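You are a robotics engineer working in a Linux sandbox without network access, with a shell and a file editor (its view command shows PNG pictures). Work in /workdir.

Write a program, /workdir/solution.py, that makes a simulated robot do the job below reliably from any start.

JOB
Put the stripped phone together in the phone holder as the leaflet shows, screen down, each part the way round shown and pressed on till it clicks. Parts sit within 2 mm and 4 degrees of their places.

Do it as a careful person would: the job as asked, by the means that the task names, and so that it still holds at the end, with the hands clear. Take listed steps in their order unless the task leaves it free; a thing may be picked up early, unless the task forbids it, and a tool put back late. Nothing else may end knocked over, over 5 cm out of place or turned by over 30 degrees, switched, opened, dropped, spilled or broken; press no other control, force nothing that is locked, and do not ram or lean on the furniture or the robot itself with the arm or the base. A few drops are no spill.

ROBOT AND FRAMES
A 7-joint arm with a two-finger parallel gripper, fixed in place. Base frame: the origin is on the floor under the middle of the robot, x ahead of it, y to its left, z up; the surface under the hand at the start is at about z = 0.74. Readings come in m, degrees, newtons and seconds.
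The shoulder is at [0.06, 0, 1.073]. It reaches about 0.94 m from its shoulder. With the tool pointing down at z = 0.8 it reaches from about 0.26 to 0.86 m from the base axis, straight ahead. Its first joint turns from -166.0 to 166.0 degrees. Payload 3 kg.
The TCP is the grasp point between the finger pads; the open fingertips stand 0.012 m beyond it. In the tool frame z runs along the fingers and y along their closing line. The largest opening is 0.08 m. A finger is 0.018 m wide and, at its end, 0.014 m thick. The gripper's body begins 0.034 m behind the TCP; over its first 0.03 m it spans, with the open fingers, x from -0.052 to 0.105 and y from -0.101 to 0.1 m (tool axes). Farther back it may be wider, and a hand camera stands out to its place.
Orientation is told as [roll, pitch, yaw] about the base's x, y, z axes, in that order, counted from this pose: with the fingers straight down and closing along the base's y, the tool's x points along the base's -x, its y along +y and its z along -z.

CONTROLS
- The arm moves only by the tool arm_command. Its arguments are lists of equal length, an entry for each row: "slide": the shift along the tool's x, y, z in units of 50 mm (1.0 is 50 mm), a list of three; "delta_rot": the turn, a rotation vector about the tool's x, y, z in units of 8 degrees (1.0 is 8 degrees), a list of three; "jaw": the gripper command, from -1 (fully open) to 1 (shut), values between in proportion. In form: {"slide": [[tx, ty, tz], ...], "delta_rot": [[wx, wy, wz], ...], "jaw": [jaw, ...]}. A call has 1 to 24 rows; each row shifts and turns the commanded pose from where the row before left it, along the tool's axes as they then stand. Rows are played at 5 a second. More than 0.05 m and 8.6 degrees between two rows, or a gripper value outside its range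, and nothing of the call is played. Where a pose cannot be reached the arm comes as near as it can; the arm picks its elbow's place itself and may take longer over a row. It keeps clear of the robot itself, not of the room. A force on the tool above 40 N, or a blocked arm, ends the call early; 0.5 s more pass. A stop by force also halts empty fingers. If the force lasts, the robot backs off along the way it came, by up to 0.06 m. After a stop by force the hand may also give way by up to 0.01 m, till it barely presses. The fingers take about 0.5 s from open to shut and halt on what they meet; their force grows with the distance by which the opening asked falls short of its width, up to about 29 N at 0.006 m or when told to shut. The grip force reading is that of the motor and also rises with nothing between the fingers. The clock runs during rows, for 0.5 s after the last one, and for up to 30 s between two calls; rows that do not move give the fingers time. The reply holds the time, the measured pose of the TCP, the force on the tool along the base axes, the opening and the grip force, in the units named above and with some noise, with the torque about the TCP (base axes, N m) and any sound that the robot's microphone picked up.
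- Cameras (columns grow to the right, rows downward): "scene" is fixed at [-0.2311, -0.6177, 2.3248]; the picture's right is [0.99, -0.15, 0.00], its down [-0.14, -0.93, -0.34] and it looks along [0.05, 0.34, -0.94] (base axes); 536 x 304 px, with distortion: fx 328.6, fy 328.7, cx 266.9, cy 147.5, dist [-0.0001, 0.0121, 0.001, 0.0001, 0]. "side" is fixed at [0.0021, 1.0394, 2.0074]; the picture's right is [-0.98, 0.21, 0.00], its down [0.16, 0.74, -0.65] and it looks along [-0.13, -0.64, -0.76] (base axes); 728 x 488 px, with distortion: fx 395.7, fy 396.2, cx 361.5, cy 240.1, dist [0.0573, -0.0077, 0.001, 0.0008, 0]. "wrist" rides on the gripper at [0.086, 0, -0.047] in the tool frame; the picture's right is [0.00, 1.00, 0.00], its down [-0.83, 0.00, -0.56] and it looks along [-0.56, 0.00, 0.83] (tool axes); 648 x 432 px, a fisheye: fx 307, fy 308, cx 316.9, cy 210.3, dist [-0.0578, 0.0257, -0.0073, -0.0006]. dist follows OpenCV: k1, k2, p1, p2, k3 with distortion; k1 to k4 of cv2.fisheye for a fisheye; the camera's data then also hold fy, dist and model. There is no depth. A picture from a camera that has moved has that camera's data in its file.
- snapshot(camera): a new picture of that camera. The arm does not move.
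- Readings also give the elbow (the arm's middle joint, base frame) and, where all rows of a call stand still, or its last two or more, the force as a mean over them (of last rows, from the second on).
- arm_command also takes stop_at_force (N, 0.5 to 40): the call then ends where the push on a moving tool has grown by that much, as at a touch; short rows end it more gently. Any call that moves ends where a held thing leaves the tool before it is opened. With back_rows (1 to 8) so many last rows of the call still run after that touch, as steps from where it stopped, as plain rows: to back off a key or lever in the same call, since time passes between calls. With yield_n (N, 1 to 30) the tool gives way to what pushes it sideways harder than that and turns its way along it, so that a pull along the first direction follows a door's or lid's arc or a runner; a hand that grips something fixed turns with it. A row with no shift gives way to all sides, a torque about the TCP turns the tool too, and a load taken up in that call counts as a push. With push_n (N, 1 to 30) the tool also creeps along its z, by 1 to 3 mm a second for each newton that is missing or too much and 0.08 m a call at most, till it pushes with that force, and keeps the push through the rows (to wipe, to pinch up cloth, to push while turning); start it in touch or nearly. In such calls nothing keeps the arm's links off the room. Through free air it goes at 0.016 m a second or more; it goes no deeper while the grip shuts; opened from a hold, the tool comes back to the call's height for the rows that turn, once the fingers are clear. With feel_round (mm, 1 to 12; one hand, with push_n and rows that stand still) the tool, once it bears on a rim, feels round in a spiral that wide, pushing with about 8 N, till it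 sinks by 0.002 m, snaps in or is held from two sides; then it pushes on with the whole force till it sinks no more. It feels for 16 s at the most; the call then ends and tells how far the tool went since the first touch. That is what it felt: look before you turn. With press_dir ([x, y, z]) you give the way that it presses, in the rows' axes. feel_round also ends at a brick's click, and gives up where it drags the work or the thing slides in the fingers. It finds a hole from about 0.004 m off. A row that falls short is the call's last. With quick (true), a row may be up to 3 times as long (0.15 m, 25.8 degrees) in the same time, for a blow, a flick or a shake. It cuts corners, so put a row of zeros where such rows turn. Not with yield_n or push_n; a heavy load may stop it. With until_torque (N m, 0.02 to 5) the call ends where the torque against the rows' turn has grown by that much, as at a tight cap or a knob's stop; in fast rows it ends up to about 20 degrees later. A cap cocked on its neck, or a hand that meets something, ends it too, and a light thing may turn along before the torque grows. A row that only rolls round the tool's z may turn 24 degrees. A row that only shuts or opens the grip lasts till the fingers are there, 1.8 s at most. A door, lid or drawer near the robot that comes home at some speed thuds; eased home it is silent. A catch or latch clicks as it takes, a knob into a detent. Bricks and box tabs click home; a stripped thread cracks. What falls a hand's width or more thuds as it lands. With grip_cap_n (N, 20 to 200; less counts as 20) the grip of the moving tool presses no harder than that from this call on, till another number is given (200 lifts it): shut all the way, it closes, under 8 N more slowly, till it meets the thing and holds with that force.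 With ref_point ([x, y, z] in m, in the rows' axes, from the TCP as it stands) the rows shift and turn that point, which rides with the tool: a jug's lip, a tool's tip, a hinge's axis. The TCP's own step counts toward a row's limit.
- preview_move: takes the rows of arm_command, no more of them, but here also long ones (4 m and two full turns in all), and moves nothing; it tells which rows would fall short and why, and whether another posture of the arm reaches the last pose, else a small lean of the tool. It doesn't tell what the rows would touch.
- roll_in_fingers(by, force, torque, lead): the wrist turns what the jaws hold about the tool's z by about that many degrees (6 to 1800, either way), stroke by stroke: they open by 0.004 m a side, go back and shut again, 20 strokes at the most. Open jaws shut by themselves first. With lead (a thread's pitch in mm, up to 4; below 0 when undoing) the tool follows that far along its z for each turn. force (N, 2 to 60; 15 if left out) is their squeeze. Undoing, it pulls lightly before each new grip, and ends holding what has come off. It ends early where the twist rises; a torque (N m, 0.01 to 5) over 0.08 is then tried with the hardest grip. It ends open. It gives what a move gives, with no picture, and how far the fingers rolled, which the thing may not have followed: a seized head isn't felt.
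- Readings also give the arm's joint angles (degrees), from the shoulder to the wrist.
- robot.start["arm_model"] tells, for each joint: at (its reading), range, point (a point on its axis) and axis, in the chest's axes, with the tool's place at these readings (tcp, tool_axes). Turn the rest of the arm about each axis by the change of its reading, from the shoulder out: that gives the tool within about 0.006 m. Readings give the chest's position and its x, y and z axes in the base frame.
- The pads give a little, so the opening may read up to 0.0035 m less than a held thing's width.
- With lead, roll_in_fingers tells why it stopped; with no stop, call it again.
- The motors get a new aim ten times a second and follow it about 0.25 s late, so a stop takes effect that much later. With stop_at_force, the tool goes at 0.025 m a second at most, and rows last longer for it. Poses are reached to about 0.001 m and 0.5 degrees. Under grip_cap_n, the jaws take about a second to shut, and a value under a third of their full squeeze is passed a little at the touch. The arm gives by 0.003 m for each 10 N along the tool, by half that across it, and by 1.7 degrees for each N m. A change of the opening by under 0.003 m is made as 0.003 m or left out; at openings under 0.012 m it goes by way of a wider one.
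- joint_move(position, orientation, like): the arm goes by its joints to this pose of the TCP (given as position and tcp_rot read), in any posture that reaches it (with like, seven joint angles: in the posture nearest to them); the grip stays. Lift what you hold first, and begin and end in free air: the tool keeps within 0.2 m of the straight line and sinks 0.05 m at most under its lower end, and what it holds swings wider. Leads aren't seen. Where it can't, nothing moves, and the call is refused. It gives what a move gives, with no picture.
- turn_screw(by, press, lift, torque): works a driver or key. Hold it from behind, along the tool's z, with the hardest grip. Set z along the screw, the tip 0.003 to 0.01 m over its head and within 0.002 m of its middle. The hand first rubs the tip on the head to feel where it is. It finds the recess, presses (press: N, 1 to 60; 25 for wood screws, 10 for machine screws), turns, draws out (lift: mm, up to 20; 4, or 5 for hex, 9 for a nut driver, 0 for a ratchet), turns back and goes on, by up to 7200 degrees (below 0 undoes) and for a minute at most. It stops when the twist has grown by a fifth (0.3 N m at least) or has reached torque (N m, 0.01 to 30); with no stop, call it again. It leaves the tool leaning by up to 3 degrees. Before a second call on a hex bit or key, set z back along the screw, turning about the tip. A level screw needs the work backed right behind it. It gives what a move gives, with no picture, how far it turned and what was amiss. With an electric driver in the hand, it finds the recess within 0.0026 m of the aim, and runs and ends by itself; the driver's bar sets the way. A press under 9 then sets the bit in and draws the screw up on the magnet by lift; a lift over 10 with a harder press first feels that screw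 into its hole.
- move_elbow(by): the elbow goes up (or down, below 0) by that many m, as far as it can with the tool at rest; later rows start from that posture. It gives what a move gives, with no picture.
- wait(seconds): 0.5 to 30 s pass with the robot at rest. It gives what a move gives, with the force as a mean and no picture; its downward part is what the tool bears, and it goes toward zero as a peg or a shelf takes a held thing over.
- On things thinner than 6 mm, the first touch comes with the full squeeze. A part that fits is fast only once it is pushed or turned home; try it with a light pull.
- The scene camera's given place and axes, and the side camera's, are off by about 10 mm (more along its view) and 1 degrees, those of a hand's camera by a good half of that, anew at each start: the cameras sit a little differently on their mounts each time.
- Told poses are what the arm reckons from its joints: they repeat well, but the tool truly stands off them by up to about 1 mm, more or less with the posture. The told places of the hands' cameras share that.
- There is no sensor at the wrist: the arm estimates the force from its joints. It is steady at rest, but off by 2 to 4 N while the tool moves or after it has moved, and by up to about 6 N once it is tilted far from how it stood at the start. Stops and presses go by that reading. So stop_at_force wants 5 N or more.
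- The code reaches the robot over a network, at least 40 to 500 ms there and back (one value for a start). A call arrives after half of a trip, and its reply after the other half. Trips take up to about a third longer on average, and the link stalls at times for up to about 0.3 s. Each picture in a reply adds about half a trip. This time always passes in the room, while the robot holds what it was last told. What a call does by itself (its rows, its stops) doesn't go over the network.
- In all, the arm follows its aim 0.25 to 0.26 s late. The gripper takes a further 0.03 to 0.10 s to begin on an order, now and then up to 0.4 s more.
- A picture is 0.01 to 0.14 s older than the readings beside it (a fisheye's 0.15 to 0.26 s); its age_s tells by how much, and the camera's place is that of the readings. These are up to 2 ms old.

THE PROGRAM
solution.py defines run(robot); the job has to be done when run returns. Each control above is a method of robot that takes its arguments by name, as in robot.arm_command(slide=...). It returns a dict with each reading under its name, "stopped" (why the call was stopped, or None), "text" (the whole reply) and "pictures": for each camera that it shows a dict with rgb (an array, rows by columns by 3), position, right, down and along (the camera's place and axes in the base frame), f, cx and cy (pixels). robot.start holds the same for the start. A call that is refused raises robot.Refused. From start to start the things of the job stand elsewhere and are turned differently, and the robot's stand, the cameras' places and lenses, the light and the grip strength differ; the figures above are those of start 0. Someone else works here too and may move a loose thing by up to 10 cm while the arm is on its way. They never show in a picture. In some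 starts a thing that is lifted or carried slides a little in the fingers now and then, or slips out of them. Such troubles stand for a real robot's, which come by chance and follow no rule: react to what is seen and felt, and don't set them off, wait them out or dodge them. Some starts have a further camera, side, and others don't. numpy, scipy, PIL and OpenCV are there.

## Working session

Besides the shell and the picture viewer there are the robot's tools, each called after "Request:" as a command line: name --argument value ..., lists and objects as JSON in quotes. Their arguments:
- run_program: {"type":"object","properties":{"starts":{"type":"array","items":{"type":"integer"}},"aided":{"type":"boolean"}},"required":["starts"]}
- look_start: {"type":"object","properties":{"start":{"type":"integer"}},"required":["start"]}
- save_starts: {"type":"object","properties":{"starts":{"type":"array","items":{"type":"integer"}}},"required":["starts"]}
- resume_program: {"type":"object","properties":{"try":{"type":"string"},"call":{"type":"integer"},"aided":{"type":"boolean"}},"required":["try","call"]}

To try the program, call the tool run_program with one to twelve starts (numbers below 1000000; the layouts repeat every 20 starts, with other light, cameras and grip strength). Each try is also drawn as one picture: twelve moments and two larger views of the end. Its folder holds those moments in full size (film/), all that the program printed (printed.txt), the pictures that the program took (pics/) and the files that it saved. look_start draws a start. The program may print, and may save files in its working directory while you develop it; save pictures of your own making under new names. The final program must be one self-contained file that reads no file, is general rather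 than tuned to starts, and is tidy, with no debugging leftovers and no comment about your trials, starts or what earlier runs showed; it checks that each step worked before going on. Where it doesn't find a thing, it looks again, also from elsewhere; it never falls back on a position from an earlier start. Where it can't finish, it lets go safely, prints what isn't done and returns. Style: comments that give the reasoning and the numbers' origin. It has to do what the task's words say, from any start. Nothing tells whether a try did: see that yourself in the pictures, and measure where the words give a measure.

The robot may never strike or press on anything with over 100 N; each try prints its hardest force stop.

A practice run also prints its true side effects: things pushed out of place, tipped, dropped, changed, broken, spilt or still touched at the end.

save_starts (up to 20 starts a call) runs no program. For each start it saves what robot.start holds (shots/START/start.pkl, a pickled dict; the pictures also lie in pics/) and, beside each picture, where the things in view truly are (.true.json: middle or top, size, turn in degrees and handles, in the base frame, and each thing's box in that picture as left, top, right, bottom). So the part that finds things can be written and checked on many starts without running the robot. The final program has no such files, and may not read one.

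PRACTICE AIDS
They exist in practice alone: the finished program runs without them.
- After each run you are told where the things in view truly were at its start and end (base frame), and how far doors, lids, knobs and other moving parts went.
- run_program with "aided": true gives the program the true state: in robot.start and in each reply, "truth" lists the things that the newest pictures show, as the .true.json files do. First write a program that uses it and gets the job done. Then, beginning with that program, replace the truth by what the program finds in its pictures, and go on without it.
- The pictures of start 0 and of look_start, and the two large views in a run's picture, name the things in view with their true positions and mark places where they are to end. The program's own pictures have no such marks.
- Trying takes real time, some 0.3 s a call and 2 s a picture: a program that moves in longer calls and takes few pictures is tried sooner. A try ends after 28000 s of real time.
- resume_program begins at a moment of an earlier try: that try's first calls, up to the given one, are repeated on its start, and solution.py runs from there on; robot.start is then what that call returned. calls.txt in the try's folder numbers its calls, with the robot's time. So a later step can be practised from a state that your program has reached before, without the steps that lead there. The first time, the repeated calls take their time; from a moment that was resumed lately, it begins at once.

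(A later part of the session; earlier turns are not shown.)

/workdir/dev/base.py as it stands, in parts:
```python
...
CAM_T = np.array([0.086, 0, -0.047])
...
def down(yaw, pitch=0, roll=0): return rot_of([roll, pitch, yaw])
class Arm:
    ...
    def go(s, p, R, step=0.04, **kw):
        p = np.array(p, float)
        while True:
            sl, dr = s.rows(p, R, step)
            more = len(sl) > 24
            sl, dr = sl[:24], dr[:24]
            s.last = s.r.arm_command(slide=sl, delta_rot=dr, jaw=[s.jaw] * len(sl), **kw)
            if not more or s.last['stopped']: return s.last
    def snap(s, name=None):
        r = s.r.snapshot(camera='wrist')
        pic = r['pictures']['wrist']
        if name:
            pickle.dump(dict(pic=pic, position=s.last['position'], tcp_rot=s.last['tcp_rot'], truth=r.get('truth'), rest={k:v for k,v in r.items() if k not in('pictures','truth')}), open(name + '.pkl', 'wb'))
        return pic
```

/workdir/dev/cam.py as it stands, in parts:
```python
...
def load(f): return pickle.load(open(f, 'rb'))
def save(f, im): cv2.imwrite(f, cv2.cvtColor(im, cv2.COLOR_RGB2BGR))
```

View /workdir/v/parts.png

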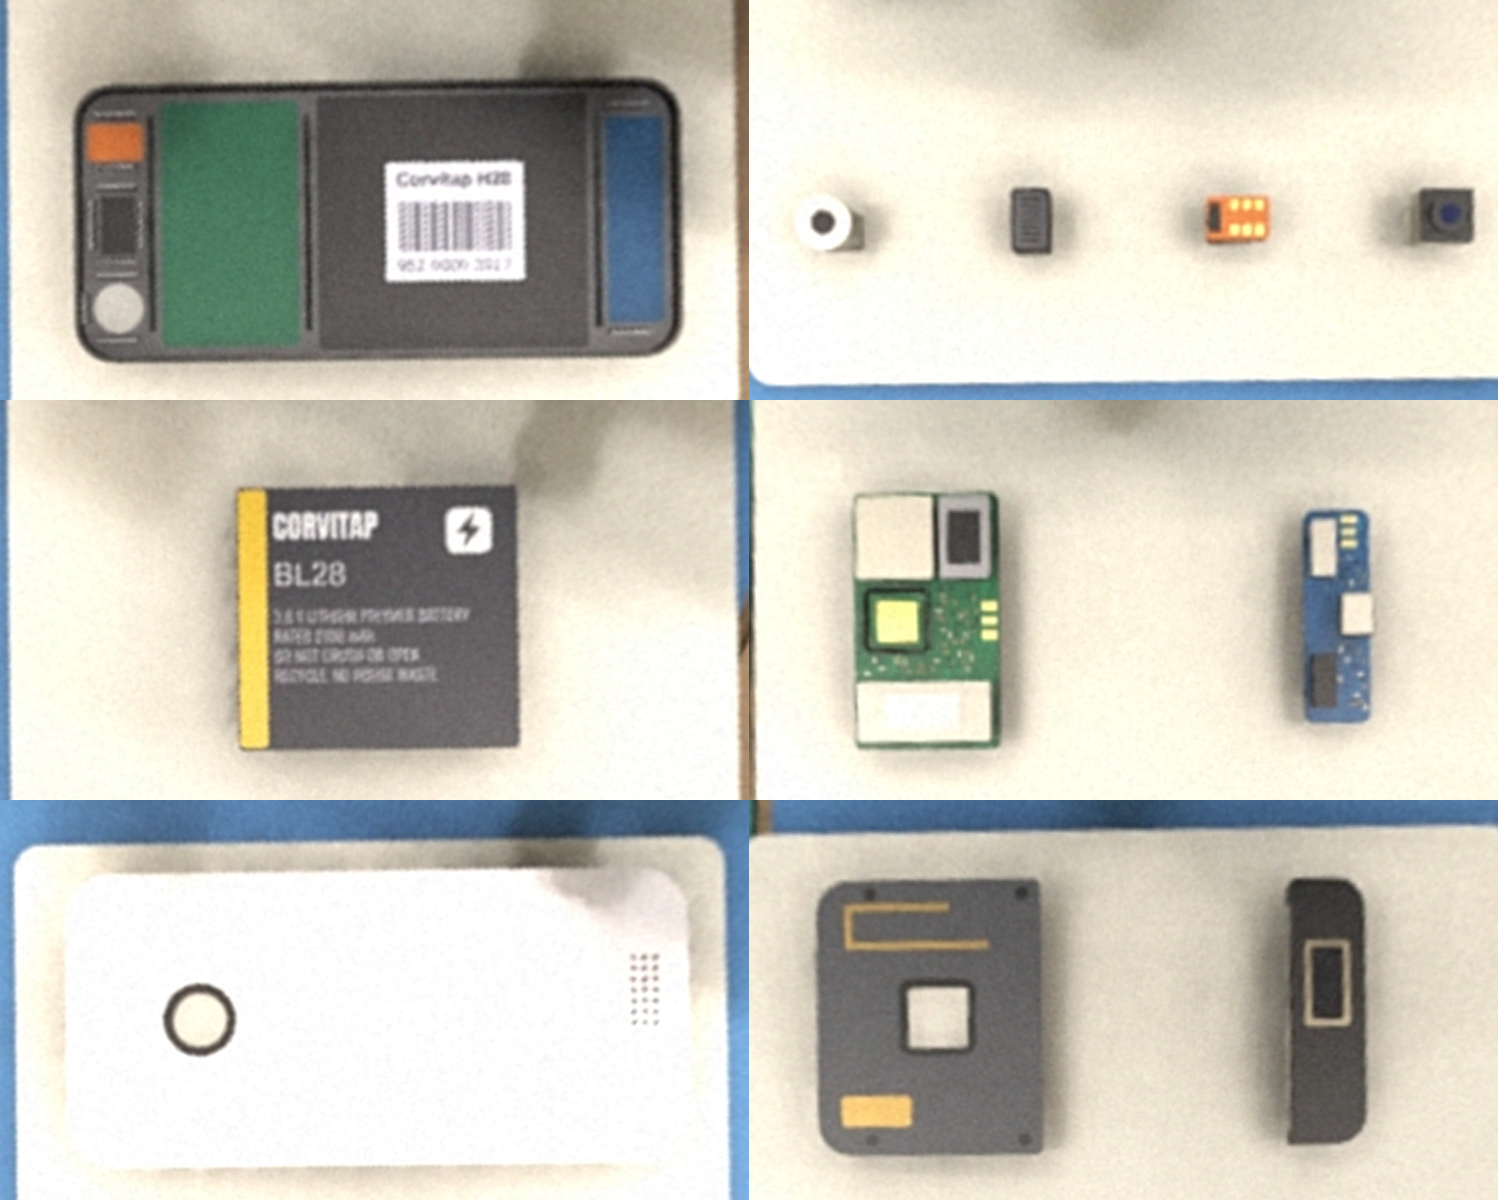

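View /workdir/v/raw.png

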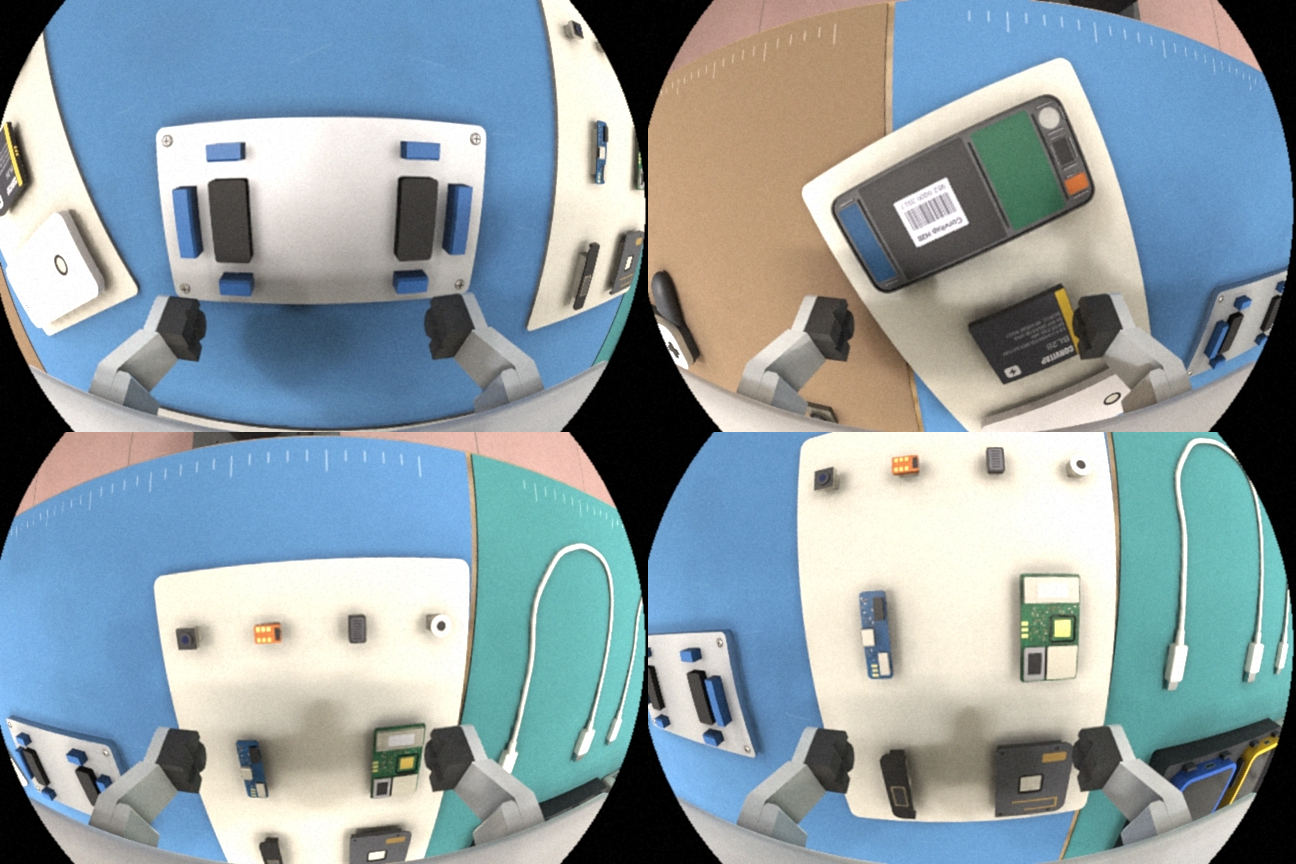

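```bash
cd /workdir; cat > dev/ex2.py <<'E'
def run(robot):
    a = Arm(robot)
    def brief(r): return '%s %s F%s w%.4f g%.1f %s' % (r['position'], r['tcp_rot'], r['force'], r['grip_width'], r['grip_force'], r['stopped'])
    def still(n=3):
        a.last = robot.arm_command(slide=[[0,0,0]]*n, delta_rot=[[0,0,0]]*n, jaw=[a.jaw]*n); return a.last
    # fingers over the plain mat
    a.go([0.46, -0.08, 0.80], down(0))
    for k in range(4): print('still', brief(still(2)))
    for j in (-1, -0.75, -0.5, -0.25, 0, 0.25, 0.5, 0.7, 0.85, 1):
        a.jaw = j
        print(j, brief(still(5)))
        a.snap('jaw_%+.2f' % j)
        a.go([0.46, -0.08, 0.775], down(0))
        r = robot.arm_command(slide=[[0,0,0.04]]*20, delta_rot=[[0,0,0]]*20, jaw=[a.jaw]*20, stop_at_force=6); a.last = r
        print(' touch', brief(r))
        if j == 1: print(r['text'])
        print(' wait', brief(robot.wait(seconds=0.5)))
        for k in range(3):
            a.last = robot.arm_command(slide=[[0,0,0.02],[0,0,0],[0,0,0],[0,0,0]], delta_rot=[[0,0,0]]*4, jaw=[a.jaw]*4)
            print('   push', brief(a.last))
        a.go([0.46, -0.08, 0.80], down(0))
    a.jaw = -1
    def look(pt, d, R, name):
        along = R @ np.array([-0.56, 0, 0.83])
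        p = np.array(pt) - along * d - R @ CAM_T
        r = a.go(p, R); still(3)
        print(name, p.round(4), brief(a.last), a.last['joint angles'])
        a.snap(name)
    for name, pt, y0 in [('holder', [0.557, -0.09, 0.75], 0), ('frame', [0.456, -0.368, 0.755], 25)]:
        a.go([pt[0], pt[1], 0.86], down(y0))
        for i, (y, t, d) in enumerate([(0, 0, 0.13), (0, 30, 0.13), (-45, 0, 0.13), (-90, 0, 0.13), (-90, 25, 0.13), (0, 15, 0.2), (45, 0, 0.13), (90, 0, 0.13), (90, 25, 0.13)]):
            look(pt, d, down(y0 + y, t), '%s_%d' % (name, i))
        a.go([pt[0], pt[1], 0.86], down(y0))
E
cat dev/base.py dev/ex2.py > solution.py
```

```text
(no output)
```

Request:
run_program --starts '[0]' --aided true

```text
start 0: the program ran to its end; ended at 187 s after 153 calls; force stops 4, the hardest at 40 N; side effects: none; picture: runs/003_start0/film.png
truly, at the start (base frame, m): phone frame middle [0.456, -0.368, 0.754], turned -65.0 degrees; coin motor middle [0.449, 0.208, 0.753], turned -88.0 degrees; grilled earpiece middle [0.451, 0.166, 0.753], turned -88.0 degrees; headphone module middle [0.452, 0.124, 0.753], turned -88.0 degrees; phone main board middle [0.532, 0.193, 0.753], turned -88.0 degrees; square camera middle [0.454, 0.082, 0.754], turned -88.0 degrees; narrow charging board middle [0.535, 0.108, 0.753], turned -88.0 degrees; inner cover middle [0.624, 0.191, 0.753], turned -88.0 degrees; long loudspeaker middle [0.627, 0.111, 0.754], turned -88.0 degrees; flat battery middle [0.539, -0.329, 0.754], turned -65.0 degrees; phone back shell middle [0.622, -0.29, 0.755], turned -65.0 degrees; large parts rest middle [0.539, -0.329, 0.749], turned -65.0 degrees; phone leaflet middle [0.849, -0.094, 0.873], turned -93.0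 degrees; small parts rest middle [0.543, 0.148, 0.748], turned -88.0 degrees
truly, at the end (base frame, m): phone frame middle [0.456, -0.368, 0.754], turned -65.0 degrees; coin motor middle [0.449, 0.208, 0.753], turned -88.0 degrees; grilled earpiece middle [0.451, 0.166, 0.753], turned -88.0 degrees; headphone module middle [0.452, 0.124, 0.753], turned -88.0 degrees; phone main board middle [0.532, 0.193, 0.753], turned -88.0 degrees; square camera middle [0.454, 0.082, 0.754], turned -88.0 degrees; narrow charging board middle [0.535, 0.108, 0.753], turned -88.0 degrees; inner cover middle [0.624, 0.191, 0.753], turned -88.0 degrees; long loudspeaker middle [0.627, 0.111, 0.754], turned -88.0 degrees; flat battery middle [0.539, -0.329, 0.754], turned -65.0 degrees; phone back shell middle [0.622, -0.29, 0.755], turned -65.0 degrees; large parts rest middle [0.539, -0.329, 0.749], turned -65.0 degrees; worn thumb stick middle [0.648, -0.495, 0.753], turned -90.0 degrees; worn thumb stick middle [0.648, -0.56, 0.753], turned -90.0 degrees; new thumb stick middle [0.595, -0.692, 0.766], turned -90.0 degrees; game controller middle [0.574, -0.715, 0.751], turned -90.0 degrees
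, 0.3, -44.7] F[1.2, 1.8, -1.7] w0.0800 g0.1 None [8.8, 23.5, -18.1, 133.2, 17.5, 25.5, 21.0]
holder_3 [ 0.557  -0.1032  0.8109] [0.5576, -0.1033, 0.8108] [0.1, 0.0, -90.0] F[-0.3, 0.8, -1.1] w0.0800 g0.0 None [17.8, 24.3, -26.6, 134.3, 25.1, 25.7, 60.5]
holder_4 [ 0.557  -0.1277  0.7996] [0.5566, -0.1277, 0.8] [0.3, 24.8, -90.1] F[-1.8, 1.9, -0.2] w0.0800 g0.1 None [-2.6, 27.9, -16.7, 125.1, 46.0, 46.5, 34.4]
holder_5 [ 0.5627 -0.09    0.8717] [0.5626, -0.0901, 0.8713] [0.3, 15.4, 0.1] F[1.0, -0.1, -0.7] w0.0800 g0.0 None [4.1, 19.1, -13.8, 123.5, 2.7, 53.2, -11.6]
holder_6 [ 0.5663 -0.0807  0.8109] [0.5666, -0.0803, 0.8107] [-0.2, 0.2, 45.2] F[0.0, -0.2, 1.9] w0.0800 g0.1 None [-5.1, 21.8, -3.5, 134.4, 2.7, 23.8, -56.0]
holder_7 [ 0.557  -0.0768  0.8109] [0.5572, -0.0778, 0.8106] [-0.2, 0.0, 89.7] F[2.1, 1.3, -0.4] w0.0800 g0.1 None [-14.9, 20.9, 5.4, 136.3, -5.0, 22.7, -95.0]
holder_8 [ 0.557  -0.0523  0.7996] [0.5569, -0.0519, 0.7995] [0.3, 25.0, 90.2] F[-1.4, 0.3, 0.1] w0.0800 g0.1 None [17.1, 24.5, -18.8, 133.9, -38.7, 28.4, -55.1]
frame_0 [ 0.468  -0.3624  0.8159] [0.4679, -0.3624, 0.8164] [-0.1, 0.1, 24.7] F[-0.3, 0.9, 0.5] w0.0800 g0.1 None [-22.6, 26.0, -17.7, 127.4, 15.9, 28.5, -77.3]
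frame_1 [ 0.494  -0.3503  0.8011] [0.494, -0.3507, 0.8007] [-0.1, 29.8, 25.0] F[-1.3, -0.5, -1.2] w0.0800 g0.1 None [-2.6, 39.6, -31.3, 112.3, -6.5, 50.1, -50.9]
frame_2 [ 0.4684 -0.3725  0.8159] [0.4685, -0.3723, 0.8165] [-0.3, 0.1, -20.1] F[1.0, 1.7, 0.3] w0.0800 g0.1 None [-15.0, 28.6, -25.7, 125.5, 23.5, 30.5, -38.3]
frame_3 [ 0.4616 -0.38    0.8159] [0.462, -0.3803, 0.8153] [0.0, -0.2, -64.8] F[-0.7, 0.7, 0.2] w0.0800 g0.0 None [-7.2, 31.5, -34.3, 124.6, 32.8, 32.7, -1.0]
frame_4 [ 0.4719 -0.4022  0.8046] [0.4714, -0.4021, 0.8048] [0.2, 25.3, -65.1] F[-0.3, -0.5, 1.3] w0.0800 g0.1 None [-20.6, 44.5, -30.1, 98.3, 30.0, 70.6, 0.1]
frame_5 [ 0.4612 -0.3656  0.8767] [0.4612, -0.365, 0.8763] [0.0, 15.0, 25.2] F[-0.1, 1.0, -0.7] w0.0800 g0.0 None [-10.9, 21.5, -28.7, 124.0, -4.7, 43.8, -60.1]
frame_6 [ 0.4605 -0.3556  0.8159] [0.4604, -0.3561, 0.8168] [-0.1, 0.0, 69.8] F[0.5, 0.3, 0.7] w0.0800 g0.1 None [-31.9, 23.8, -9.0, 129.8, 8.2, 26.7, -117.3]
frame_7 [ 0.4504 -0.356   0.8159] [0.4511, -0.3559, 0.8154] [0.1, 0.2, 115.1] F[0.3, -0.3, 0.2] w0.0800 g0.1 None [-41.9, 22.9, -0.3, 131.3, -0.2, 25.6, -157.2]
frame_8 [ 0.4401 -0.3338  0.8046] [0.4398, -0.3338, 0.8046] [0.2, 24.8, 114.9] F[0.8, 0.2, 0.3] w0.0800 g0.0 None [-5.4, 28.2, -33.3, 146.7, -9.0, -12.3, -138.3]
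```

```bash
cd /workdir; cat runs/003_start0/printed.txt
```

```text
still [0.4593, -0.0805, 0.7998] [0.0, 0.0, 0.0] F[-0.8, -0.5, 1.3] w0.0800 g0.1 None
still [0.4593, -0.0805, 0.7998] [0.0, 0.0, 0.0] F[-1.0, -0.5, 1.1] w0.0800 g0.0 None
still [0.4593, -0.0804, 0.7998] [0.0, 0.0, 0.0] F[-0.9, -0.6, 1.4] w0.0800 g0.0 None
still [0.4593, -0.0805, 0.7998] [0.0, 0.0, 0.0] F[-0.7, -0.4, 1.2] w0.0800 g0.1 None
-1 [0.4593, -0.0805, 0.7998] [0.0, 0.0, 0.0] F[-0.8, -0.7, 1.1] w0.0800 g0.1 None
 touch [0.4605, -0.0797, 0.7523] [0.0, 0.0, 0.0] F[-0.9, -2.3, 2.7] w0.0800 g0.2 stopped in row 13: the force on the tool changed by as much as was asked; the commanded pose now lies on the row's line, as far along as the tool got
 wait [0.4606, -0.0797, 0.7523] [0.0, 0.0, 0.0] F[-1.2, -2.1, 2.7] w0.0800 g0.0 None
   push [0.4607, -0.0802, 0.7523] [0.0, 0.0, 0.0] F[-0.8, -0.6, 4.4] w0.0800 g0.0 None
   push [0.461, -0.0804, 0.7523] [0.0, 0.0, 0.0] F[-1.9, -2.5, 8.5] w0.0798 g0.0 None
   push [0.4611, -0.0803, 0.7523] [0.0, -0.1, 0.0] F[-0.5, -1.6, 10.6] w0.0798 g0.0 None
-0.75 [0.4589, -0.0797, 0.7965] [0.0, 0.0, 0.0] F[-1.3, 0.6, 0.2] w0.0701 g0.0 None
 touch [0.4602, -0.0804, 0.7522] [0.0, 0.0, 0.0] F[-2.0, -1.1, 3.0] w0.0701 g0.0 stopped in row 14: the force on the tool changed by as much as was asked; the commanded pose now lies on the row's line, as far along as the tool got
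 wait [0.4603, -0.0803, 0.7522] [0.0, 0.0, 0.0] F[-1.8, -1.1, 2.3] w0.0701 g0.0 None
   push [0.4603, -0.0803, 0.7522] [0.0, 0.0, 0.0] F[-2.4, -0.9, 5.2] w0.0701 g0.1 None
   push [0.4603, -0.0803, 0.7522] [0.0, 0.0, 0.0] F[-3.3, -0.7, 7.9] w0.0701 g0.2 None
   push [0.4603, -0.0803, 0.7522] [0.0, 0.0, 0.0] F[-3.9, -0.6, 10.9] w0.0701 g0.0 None
-0.5 [0.4597, -0.0797, 0.7969] [0.0, 0.0, 0.0] F[-1.3, -0.5, -0.2] w0.0600 g0.1 None
 touch [0.4609, -0.0798, 0.7522] [0.0, 0.0, 0.0] F[-0.1, -0.6, 1.9] w0.0600 g0.1 stopped in row 14: the force on the tool changed by as much as was asked; the commanded pose now lies on the row's line, as far along as the tool got
 wait [0.461, -0.0799, 0.7522] [0.0, 0.0, 0.0] F[0.3, -0.8, 1.8] w0.0600 g0.0 None
   push [0.4612, -0.0799, 0.7522] [0.0, 0.0, 0.0] F[0.1, -1.0, 4.5] w0.0598 g0.0 None
   push [0.4612, -0.0799, 0.7522] [0.0, -0.1, 0.0] F[1.2, -1.0, 6.7] w0.0598 g0.1 None
   push [0.4612, -0.0799, 0.7522] [0.0, -0.1, 0.0] F[0.6, -0.6, 9.5] w0.0598 g0.2 None
-0.25 [0.4589, -0.0803, 0.7965] [0.0, 0.3, 0.0] F[0.5, 0.7, -1.2] w0.0499 g0.2 None
 touch [0.4605, -0.08, 0.7521] [0.0, -0.2, 0.1] F[-0.6, 0.4, 0.5] w0.0499 g0.1 stopped in row 14: the force on the tool passed its limit at 40 N (the readings are from after the stop); the commanded pose is now the measured one
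 wait [0.4606, -0.08, 0.7522] [0.0, -0.2, 0.1] F[-0.9, 0.2, 0.6] w0.0499 g0.0 None
   push [0.4607, -0.0801, 0.7521] [0.0, -0.2, 0.1] F[-2.3, 0.1, 4.8] w0.0499 g0.1 None
   push [0.4607, -0.0801, 0.7521] [0.0, -0.2, 0.1] F[-2.0, 0.4, 6.5] w0.0499 g0.0 None
   push [0.4607, -0.0801, 0.7521] [0.0, -0.1, 0.1] F[-2.7, 0.6, 9.0] w0.0499 g0.0 None
0 [0.4594, -0.0795, 0.7971] [-0.1, -0.2, 0.1] F[-1.3, -0.3, -2.7] w0.0400 g0.0 None
 touch [0.4604, -0.0799, 0.7522] [0.0, 0.2, 0.0] F[-0.7, 1.8, 1.1] w0.0400 g0.0 stopped in row 14: the force on the tool passed its limit at 40 N (the readings are from after the stop); the commanded pose is now the measured one
 wait [0.4605, -0.0799, 0.7522] [0.0, 0.2, 0.0] F[-0.4, 1.6, 0.6] w0.0400 g0.0 None
   push [0.4606, -0.0799, 0.7522] [0.0, 0.2, 0.0] F[-0.7, 1.9, 3.5] w0.0399 g0.0 None
   push [0.4605, -0.0799, 0.7522] [0.0, 0.1, 0.0] F[-2.0, 1.8, 6.3] w0.0399 g0.0 None
   push [0.4605, -0.0799, 0.7522] [0.0, 0.1, 0.0] F[-2.9, 2.0, 9.0] w0.0399 g0.0 None
0.25 [0.4598, -0.0801, 0.7967] [0.0, 0.2, 0.0] F[0.6, -0.3, -1.7] w0.0300 g0.1 None
 touch [0.4604, -0.0802, 0.7524] [0.0, -0.1, 0.1] F[-2.0, 0.2, 0.5] w0.0300 g0.1 stopped in row 13: the force on the tool passed its limit at 40 N (the readings are from after the stop); the commanded pose is now the measured one
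 wait [0.4605, -0.0802, 0.7522] [0.0, -0.1, 0.1] F[-2.2, 0.3, 0.0] w0.0300 g0.0 None
   push [0.4606, -0.0802, 0.7522] [0.0, -0.1, 0.1] F[-2.9, 0.2, 2.9] w0.0300 g0.1 None
   push [0.4606, -0.0802, 0.7522] [0.0, 0.0, 0.1] F[-3.7, 0.7, 5.8] w0.0300 g0.1 None
   push [0.4606, -0.0802, 0.7522] [0.0, 0.0, 0.1] F[-4.5, 0.7, 8.8] w0.0300 g0.0 None
0.5 [0.4598, -0.0801, 0.7968] [0.0, -0.1, 0.1] F[0.1, 0.8, 0.7] w0.0199 g0.0 None
 touch [0.4596, -0.0792, 0.7526] [0.0, 0.0, 0.1] F[-0.8, 0.9, 1.0] w0.0199 g0.1 stopped in row 14: the force on the tool changed by as much as was asked; the commanded pose now lies on the row's line, as far along as the tool got
 wait [0.4598, -0.0792, 0.7523] [0.0, -0.1, 0.1] F[0.0, 0.9, -0.2] w0.0199 g0.1 None
   push [0.4599, -0.0793, 0.7523] [0.0, -0.1, 0.1] F[-0.5, 0.9, 3.0] w0.0199 g0.0 None
   push [0.4599, -0.0793, 0.7523] [0.0, -0.1, 0.1] F[-1.3, 1.0, 6.1] w0.0199 g0.1 None
   push [0.4599, -0.0793, 0.7523] [0.0, -0.1, 0.1] F[-1.9, 1.2, 8.8] w0.0199 g0.0 None
0.7 [0.4602, -0.0804, 0.7967] [0.0, 0.0, -0.4] F[0.1, 0.4, -2.2] w0.0120 g0.0 None
 touch [0.4588, -0.0797, 0.7523] [0.0, 0.0, 0.1] F[-0.6, -0.3, 1.0] w0.0120 g0.1 stopped in row 13: the force on the tool passed its limit at 40 N (the readings are from after the stop); the commanded pose is now the measured one
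 wait [0.459, -0.0798, 0.7524] [0.0, 0.0, 0.1] F[-0.4, -0.3, 0.9] w0.0120 g0.0 None
   push [0.459, -0.0798, 0.7522] [0.0, 0.0, 0.1] F[-0.6, -0.1, 3.3] w0.0120 g0.0 None
   push [0.459, -0.0798, 0.7522] [0.0, 0.0, 0.1] F[-1.7, 0.0, 7.0] w0.0120 g0.0 None
   push [0.459, -0.0798, 0.7522] [0.0, 0.0, 0.1] F[-2.5, -0.2, 9.6] w0.0120 g0.0 None
0.85 [0.4609, -0.0802, 0.7968] [0.0, 0.0, 0.1] F[-0.5, 0.2, -0.5] w0.0060 g0.0 None
 touch [0.4592, -0.0796, 0.7521] [0.0, 0.0, 0.1] F[-0.9, -0.1, 1.6] w0.0060 g0.0 stopped in row 14: the force on the tool changed by as much as was asked; the commanded pose now lies on the row's line, as far along as the tool got
 wait [0.4593, -0.0797, 0.7521] [0.0, 0.0, 0.1] F[-0.8, -0.1, 0.8] w0.0060 g0.1 None
   push [0.4593, -0.0797, 0.7521] [0.0, 0.0, 0.1] F[-1.3, 0.2, 4.0] w0.0060 g0.0 None
   push [0.4593, -0.0797, 0.7521] [0.0, 0.0, 0.1] F[-2.0, 0.3, 6.6] w0.0060 g0.0 None
   push [0.4593, -0.0797, 0.7521] [0.0, 0.0, 0.1] F[-3.0, 0.5, 9.2] w0.0060 g0.2 None
1 [0.4602, -0.0802, 0.7971] [0.0, 0.0, -0.4] F[0.0, -0.4, -0.4] w0.0000 g22.6 None
 touch [0.4597, -0.0797, 0.7524] [0.0, 0.0, 0.1] F[0.3, -0.9, 1.3] w0.0000 g22.4 stopped in row 13: the force on the tool changed by as much as was asked; the commanded pose now lies on the row's line, as far along as the tool got
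t: 117.7
position: [0.4597, -0.0797, 0.7524]
tcp_rot: [0.0, 0.0, 0.1]
force: [0.3, -0.9, 1.3]
moment: [0.16, 0.08, 0.15]
grip_width: 0.0
grip_force: 22.4
joint angles: [-3.4, 22.9, -4.4, 151.0, 15.5, 6.4, -23.0]
elbow: [0.2579, -0.0181, 1.332]
joints allow a turn about the tool's z of: [180.0, -250.0]
chest position: [-0.0, -0.0002, 1.073]
chest axes: [[1.0, 0.0, 0.0], [0.0, 1.0, 0.0], [0.0, 0.0, 1.0]]
stops so far: 4, the hardest at 40 N
stopped in row 13: the force on the tool changed by as much as was asked; the commanded pose now lies on the row's line, as far along as the tool got
 wait [0.4598, -0.0797, 0.7523] [0.0, 0.0, 0.1] F[0.0, -0.9, 1.4] w0.0000 g22.5 None
   push [0.4599, -0.0797, 0.7523] [0.0, 0.0, 0.1] F[-0.3, -0.8, 4.3] w0.0000 g22.8 None
   push [0.4599, -0.0797, 0.7523] [0.0, 0.0, 0.1] F[-1.2, -0.6, 7.2] w0.0000 g22.7 None
   push [0.4599, -0.0797, 0.7523] [0.0, 0.0, 0.1] F[-2.1, -0.1, 10.1] w0.0000 g22.3 None
holder_0 [ 0.5702 -0.09    0.8109] [0.5706, -0.0897, 0.811] [0.0, 0.2, -0.3] F[-0.1, 0.5, 2.4] w0.0800 g0.0 None [1.9, 22.9, -10.7, 133.0, 9.7, 25.0, -16.6]
holder_1 [ 0.5989 -0.09    0.7961] [0.5989, -0.0897, 0.7969] [0.0, 29.8, 0.0] F[-1.1, -0.1, 0.2] w0.0800 g0.0 None [2.8, 40.2, -12.2, 101.2, 3.8, 68.9, -11.0]
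holder_2 [ 0.5663 -0.0993  0.8109] [0.5657, -0.0999, 0.8106] [0.2, 0.3, -44.7] F[1.2, 1.8, -1.7] w0.0800 g0.1 None [8.8, 23.5, -18.1, 133.2, 17.5, 25.5, 21.0]
holder_3 [ 0.557  -0.1032  0.8109] [0.5576, -0.1033, 0.8108] [0.1, 0.0, -90.0] F[-0.3, 0.8, -1.1] w0.0800 g0.0 None [17.8, 24.3, -26.6, 134.3, 25.1, 25.7, 60.5]
holder_4 [ 0.557  -0.1277  0.7996] [0.5566, -0.1277, 0.8] [0.3, 24.8, -90.1] F[-1.8, 1.9, -0.2] w0.0800 g0.1 None [-2.6, 27.9, -16.7, 125.1, 46.0, 46.5, 34.4]
holder_5 [ 0.5627 -0.09    0.8717] [0.5626, -0.0901, 0.8713] [0.3, 15.4, 0.1] F[1.0, -0.1, -0.7] w0.0800 g0.0 None [4.1, 19.1, -13.8, 123.5, 2.7, 53.2, -11.6]
holder_6 [ 0.5663 -0.0807  0.8109] [0.5666, -0.0803, 0.8107] [-0.2, 0.2, 45.2] F[0.0, -0.2, 1.9] w0.0800 g0.1 None [-5.1, 21.8, -3.5, 134.4, 2.7, 23.8, -56.0]
holder_7 [ 0.557  -0.0768  0.8109] [0.5572, -0.0778, 0.8106] [-0.2, 0.0, 89.7] F[2.1, 1.3, -0.4] w0.0800 g0.1 None [-14.9, 20.9, 5.4, 136.3, -5.0, 22.7, -95.0]
holder_8 [ 0.557  -0.0523  0.7996] [0.5569, -0.0519, 0.7995] [0.3, 25.0, 90.2] F[-1.4, 0.3, 0.1] w0.0800 g0.1 None [17.1, 24.5, -18.8, 133.9, -38.7, 28.4, -55.1]
frame_0 [ 0.468  -0.3624  0.8159] [0.4679, -0.3624, 0.8164] [-0.1, 0.1, 24.7] F[-0.3, 0.9, 0.5] w0.0800 g0.1 None [-22.6, 26.0, -17.7, 127.4, 15.9, 28.5, -77.3]
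frame_1 [ 0.494  -0.3503  0.8011] [0.494, -0.3507, 0.8007] [-0.1, 29.8, 25.0] F[-1.3, -0.5, -1.2] w0.0800 g0.1 None [-2.6, 39.6, -31.3, 112.3, -6.5, 50.1, -50.9]
frame_2 [ 0.4684 -0.3725  0.8159] [0.4685, -0.3723, 0.8165] [-0.3, 0.1, -20.1] F[1.0, 1.7, 0.3] w0.0800 g0.1 None [-15.0, 28.6, -25.7, 125.5, 23.5, 30.5, -38.3]
frame_3 [ 0.4616 -0.38    0.8159] [0.462, -0.3803, 0.8153] [0.0, -0.2, -64.8] F[-0.7, 0.7, 0.2] w0.0800 g0.0 None [-7.2, 31.5, -34.3, 124.6, 32.8, 32.7, -1.0]
frame_4 [ 0.4719 -0.4022  0.8046] [0.4714, -0.4021, 0.8048] [0.2, 25.3, -65.1] F[-0.3, -0.5, 1.3] w0.0800 g0.1 None [-20.6, 44.5, -30.1, 98.3, 30.0, 70.6, 0.1]
frame_5 [ 0.4612 -0.3656  0.8767] [0.4612, -0.365, 0.8763] [0.0, 15.0, 25.2] F[-0.1, 1.0, -0.7] w0.0800 g0.0 None [-10.9, 21.5, -28.7, 124.0, -4.7, 43.8, -60.1]
frame_6 [ 0.4605 -0.3556  0.8159] [0.4604, -0.3561, 0.8168] [-0.1, 0.0, 69.8] F[0.5, 0.3, 0.7] w0.0800 g0.1 None [-31.9, 23.8, -9.0, 129.8, 8.2, 26.7, -117.3]
frame_7 [ 0.4504 -0.356   0.8159] [0.4511, -0.3559, 0.8154] [0.1, 0.2, 115.1] F[0.3, -0.3, 0.2] w0.0800 g0.1 None [-41.9, 22.9, -0.3, 131.3, -0.2, 25.6, -157.2]
frame_8 [ 0.4401 -0.3338  0.8046] [0.4398, -0.3338, 0.8046] [0.2, 24.8, 114.9] F[0.8, 0.2, 0.3] w0.0800 g0.0 None [-5.4, 28.2, -33.3, 146.7, -9.0, -12.3, -138.3]
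```

```bash
cd /workdir; cat > /tmp/c.py <<'E'
import sys; sys.path.insert(0,'dev')
from cam import *
d='runs/003_start0/'
ims=[cv2.resize(load(d+'jaw_%+.2f.pkl'%j)['pic']['rgb'][260:432,160:480],None,fx=2.4,fy=2.4,interpolation=cv2.INTER_CUBIC) for j in (-1,0,0.7,1)]
ims=[(255*(i/255.)**0.6).astype(np.uint8) for i in ims]
save('v/raw.png',np.vstack([np.hstack(ims[:2]),np.hstack(ims[2:])]))
ims=[cv2.resize(load(d+n+'.pkl')['pic']['rgb'][60:360,100:540],None,fx=1.8,fy=1.8,interpolation=cv2.INTER_CUBIC) for n in ('holder_0','holder_3','frame_0','frame_3')]
save('v/raw2.png',np.vstack([np.hstack(ims[:2]),np.hstack(ims[2:])]))
E
python3 /tmp/c.py
```

```text
(no output)
```

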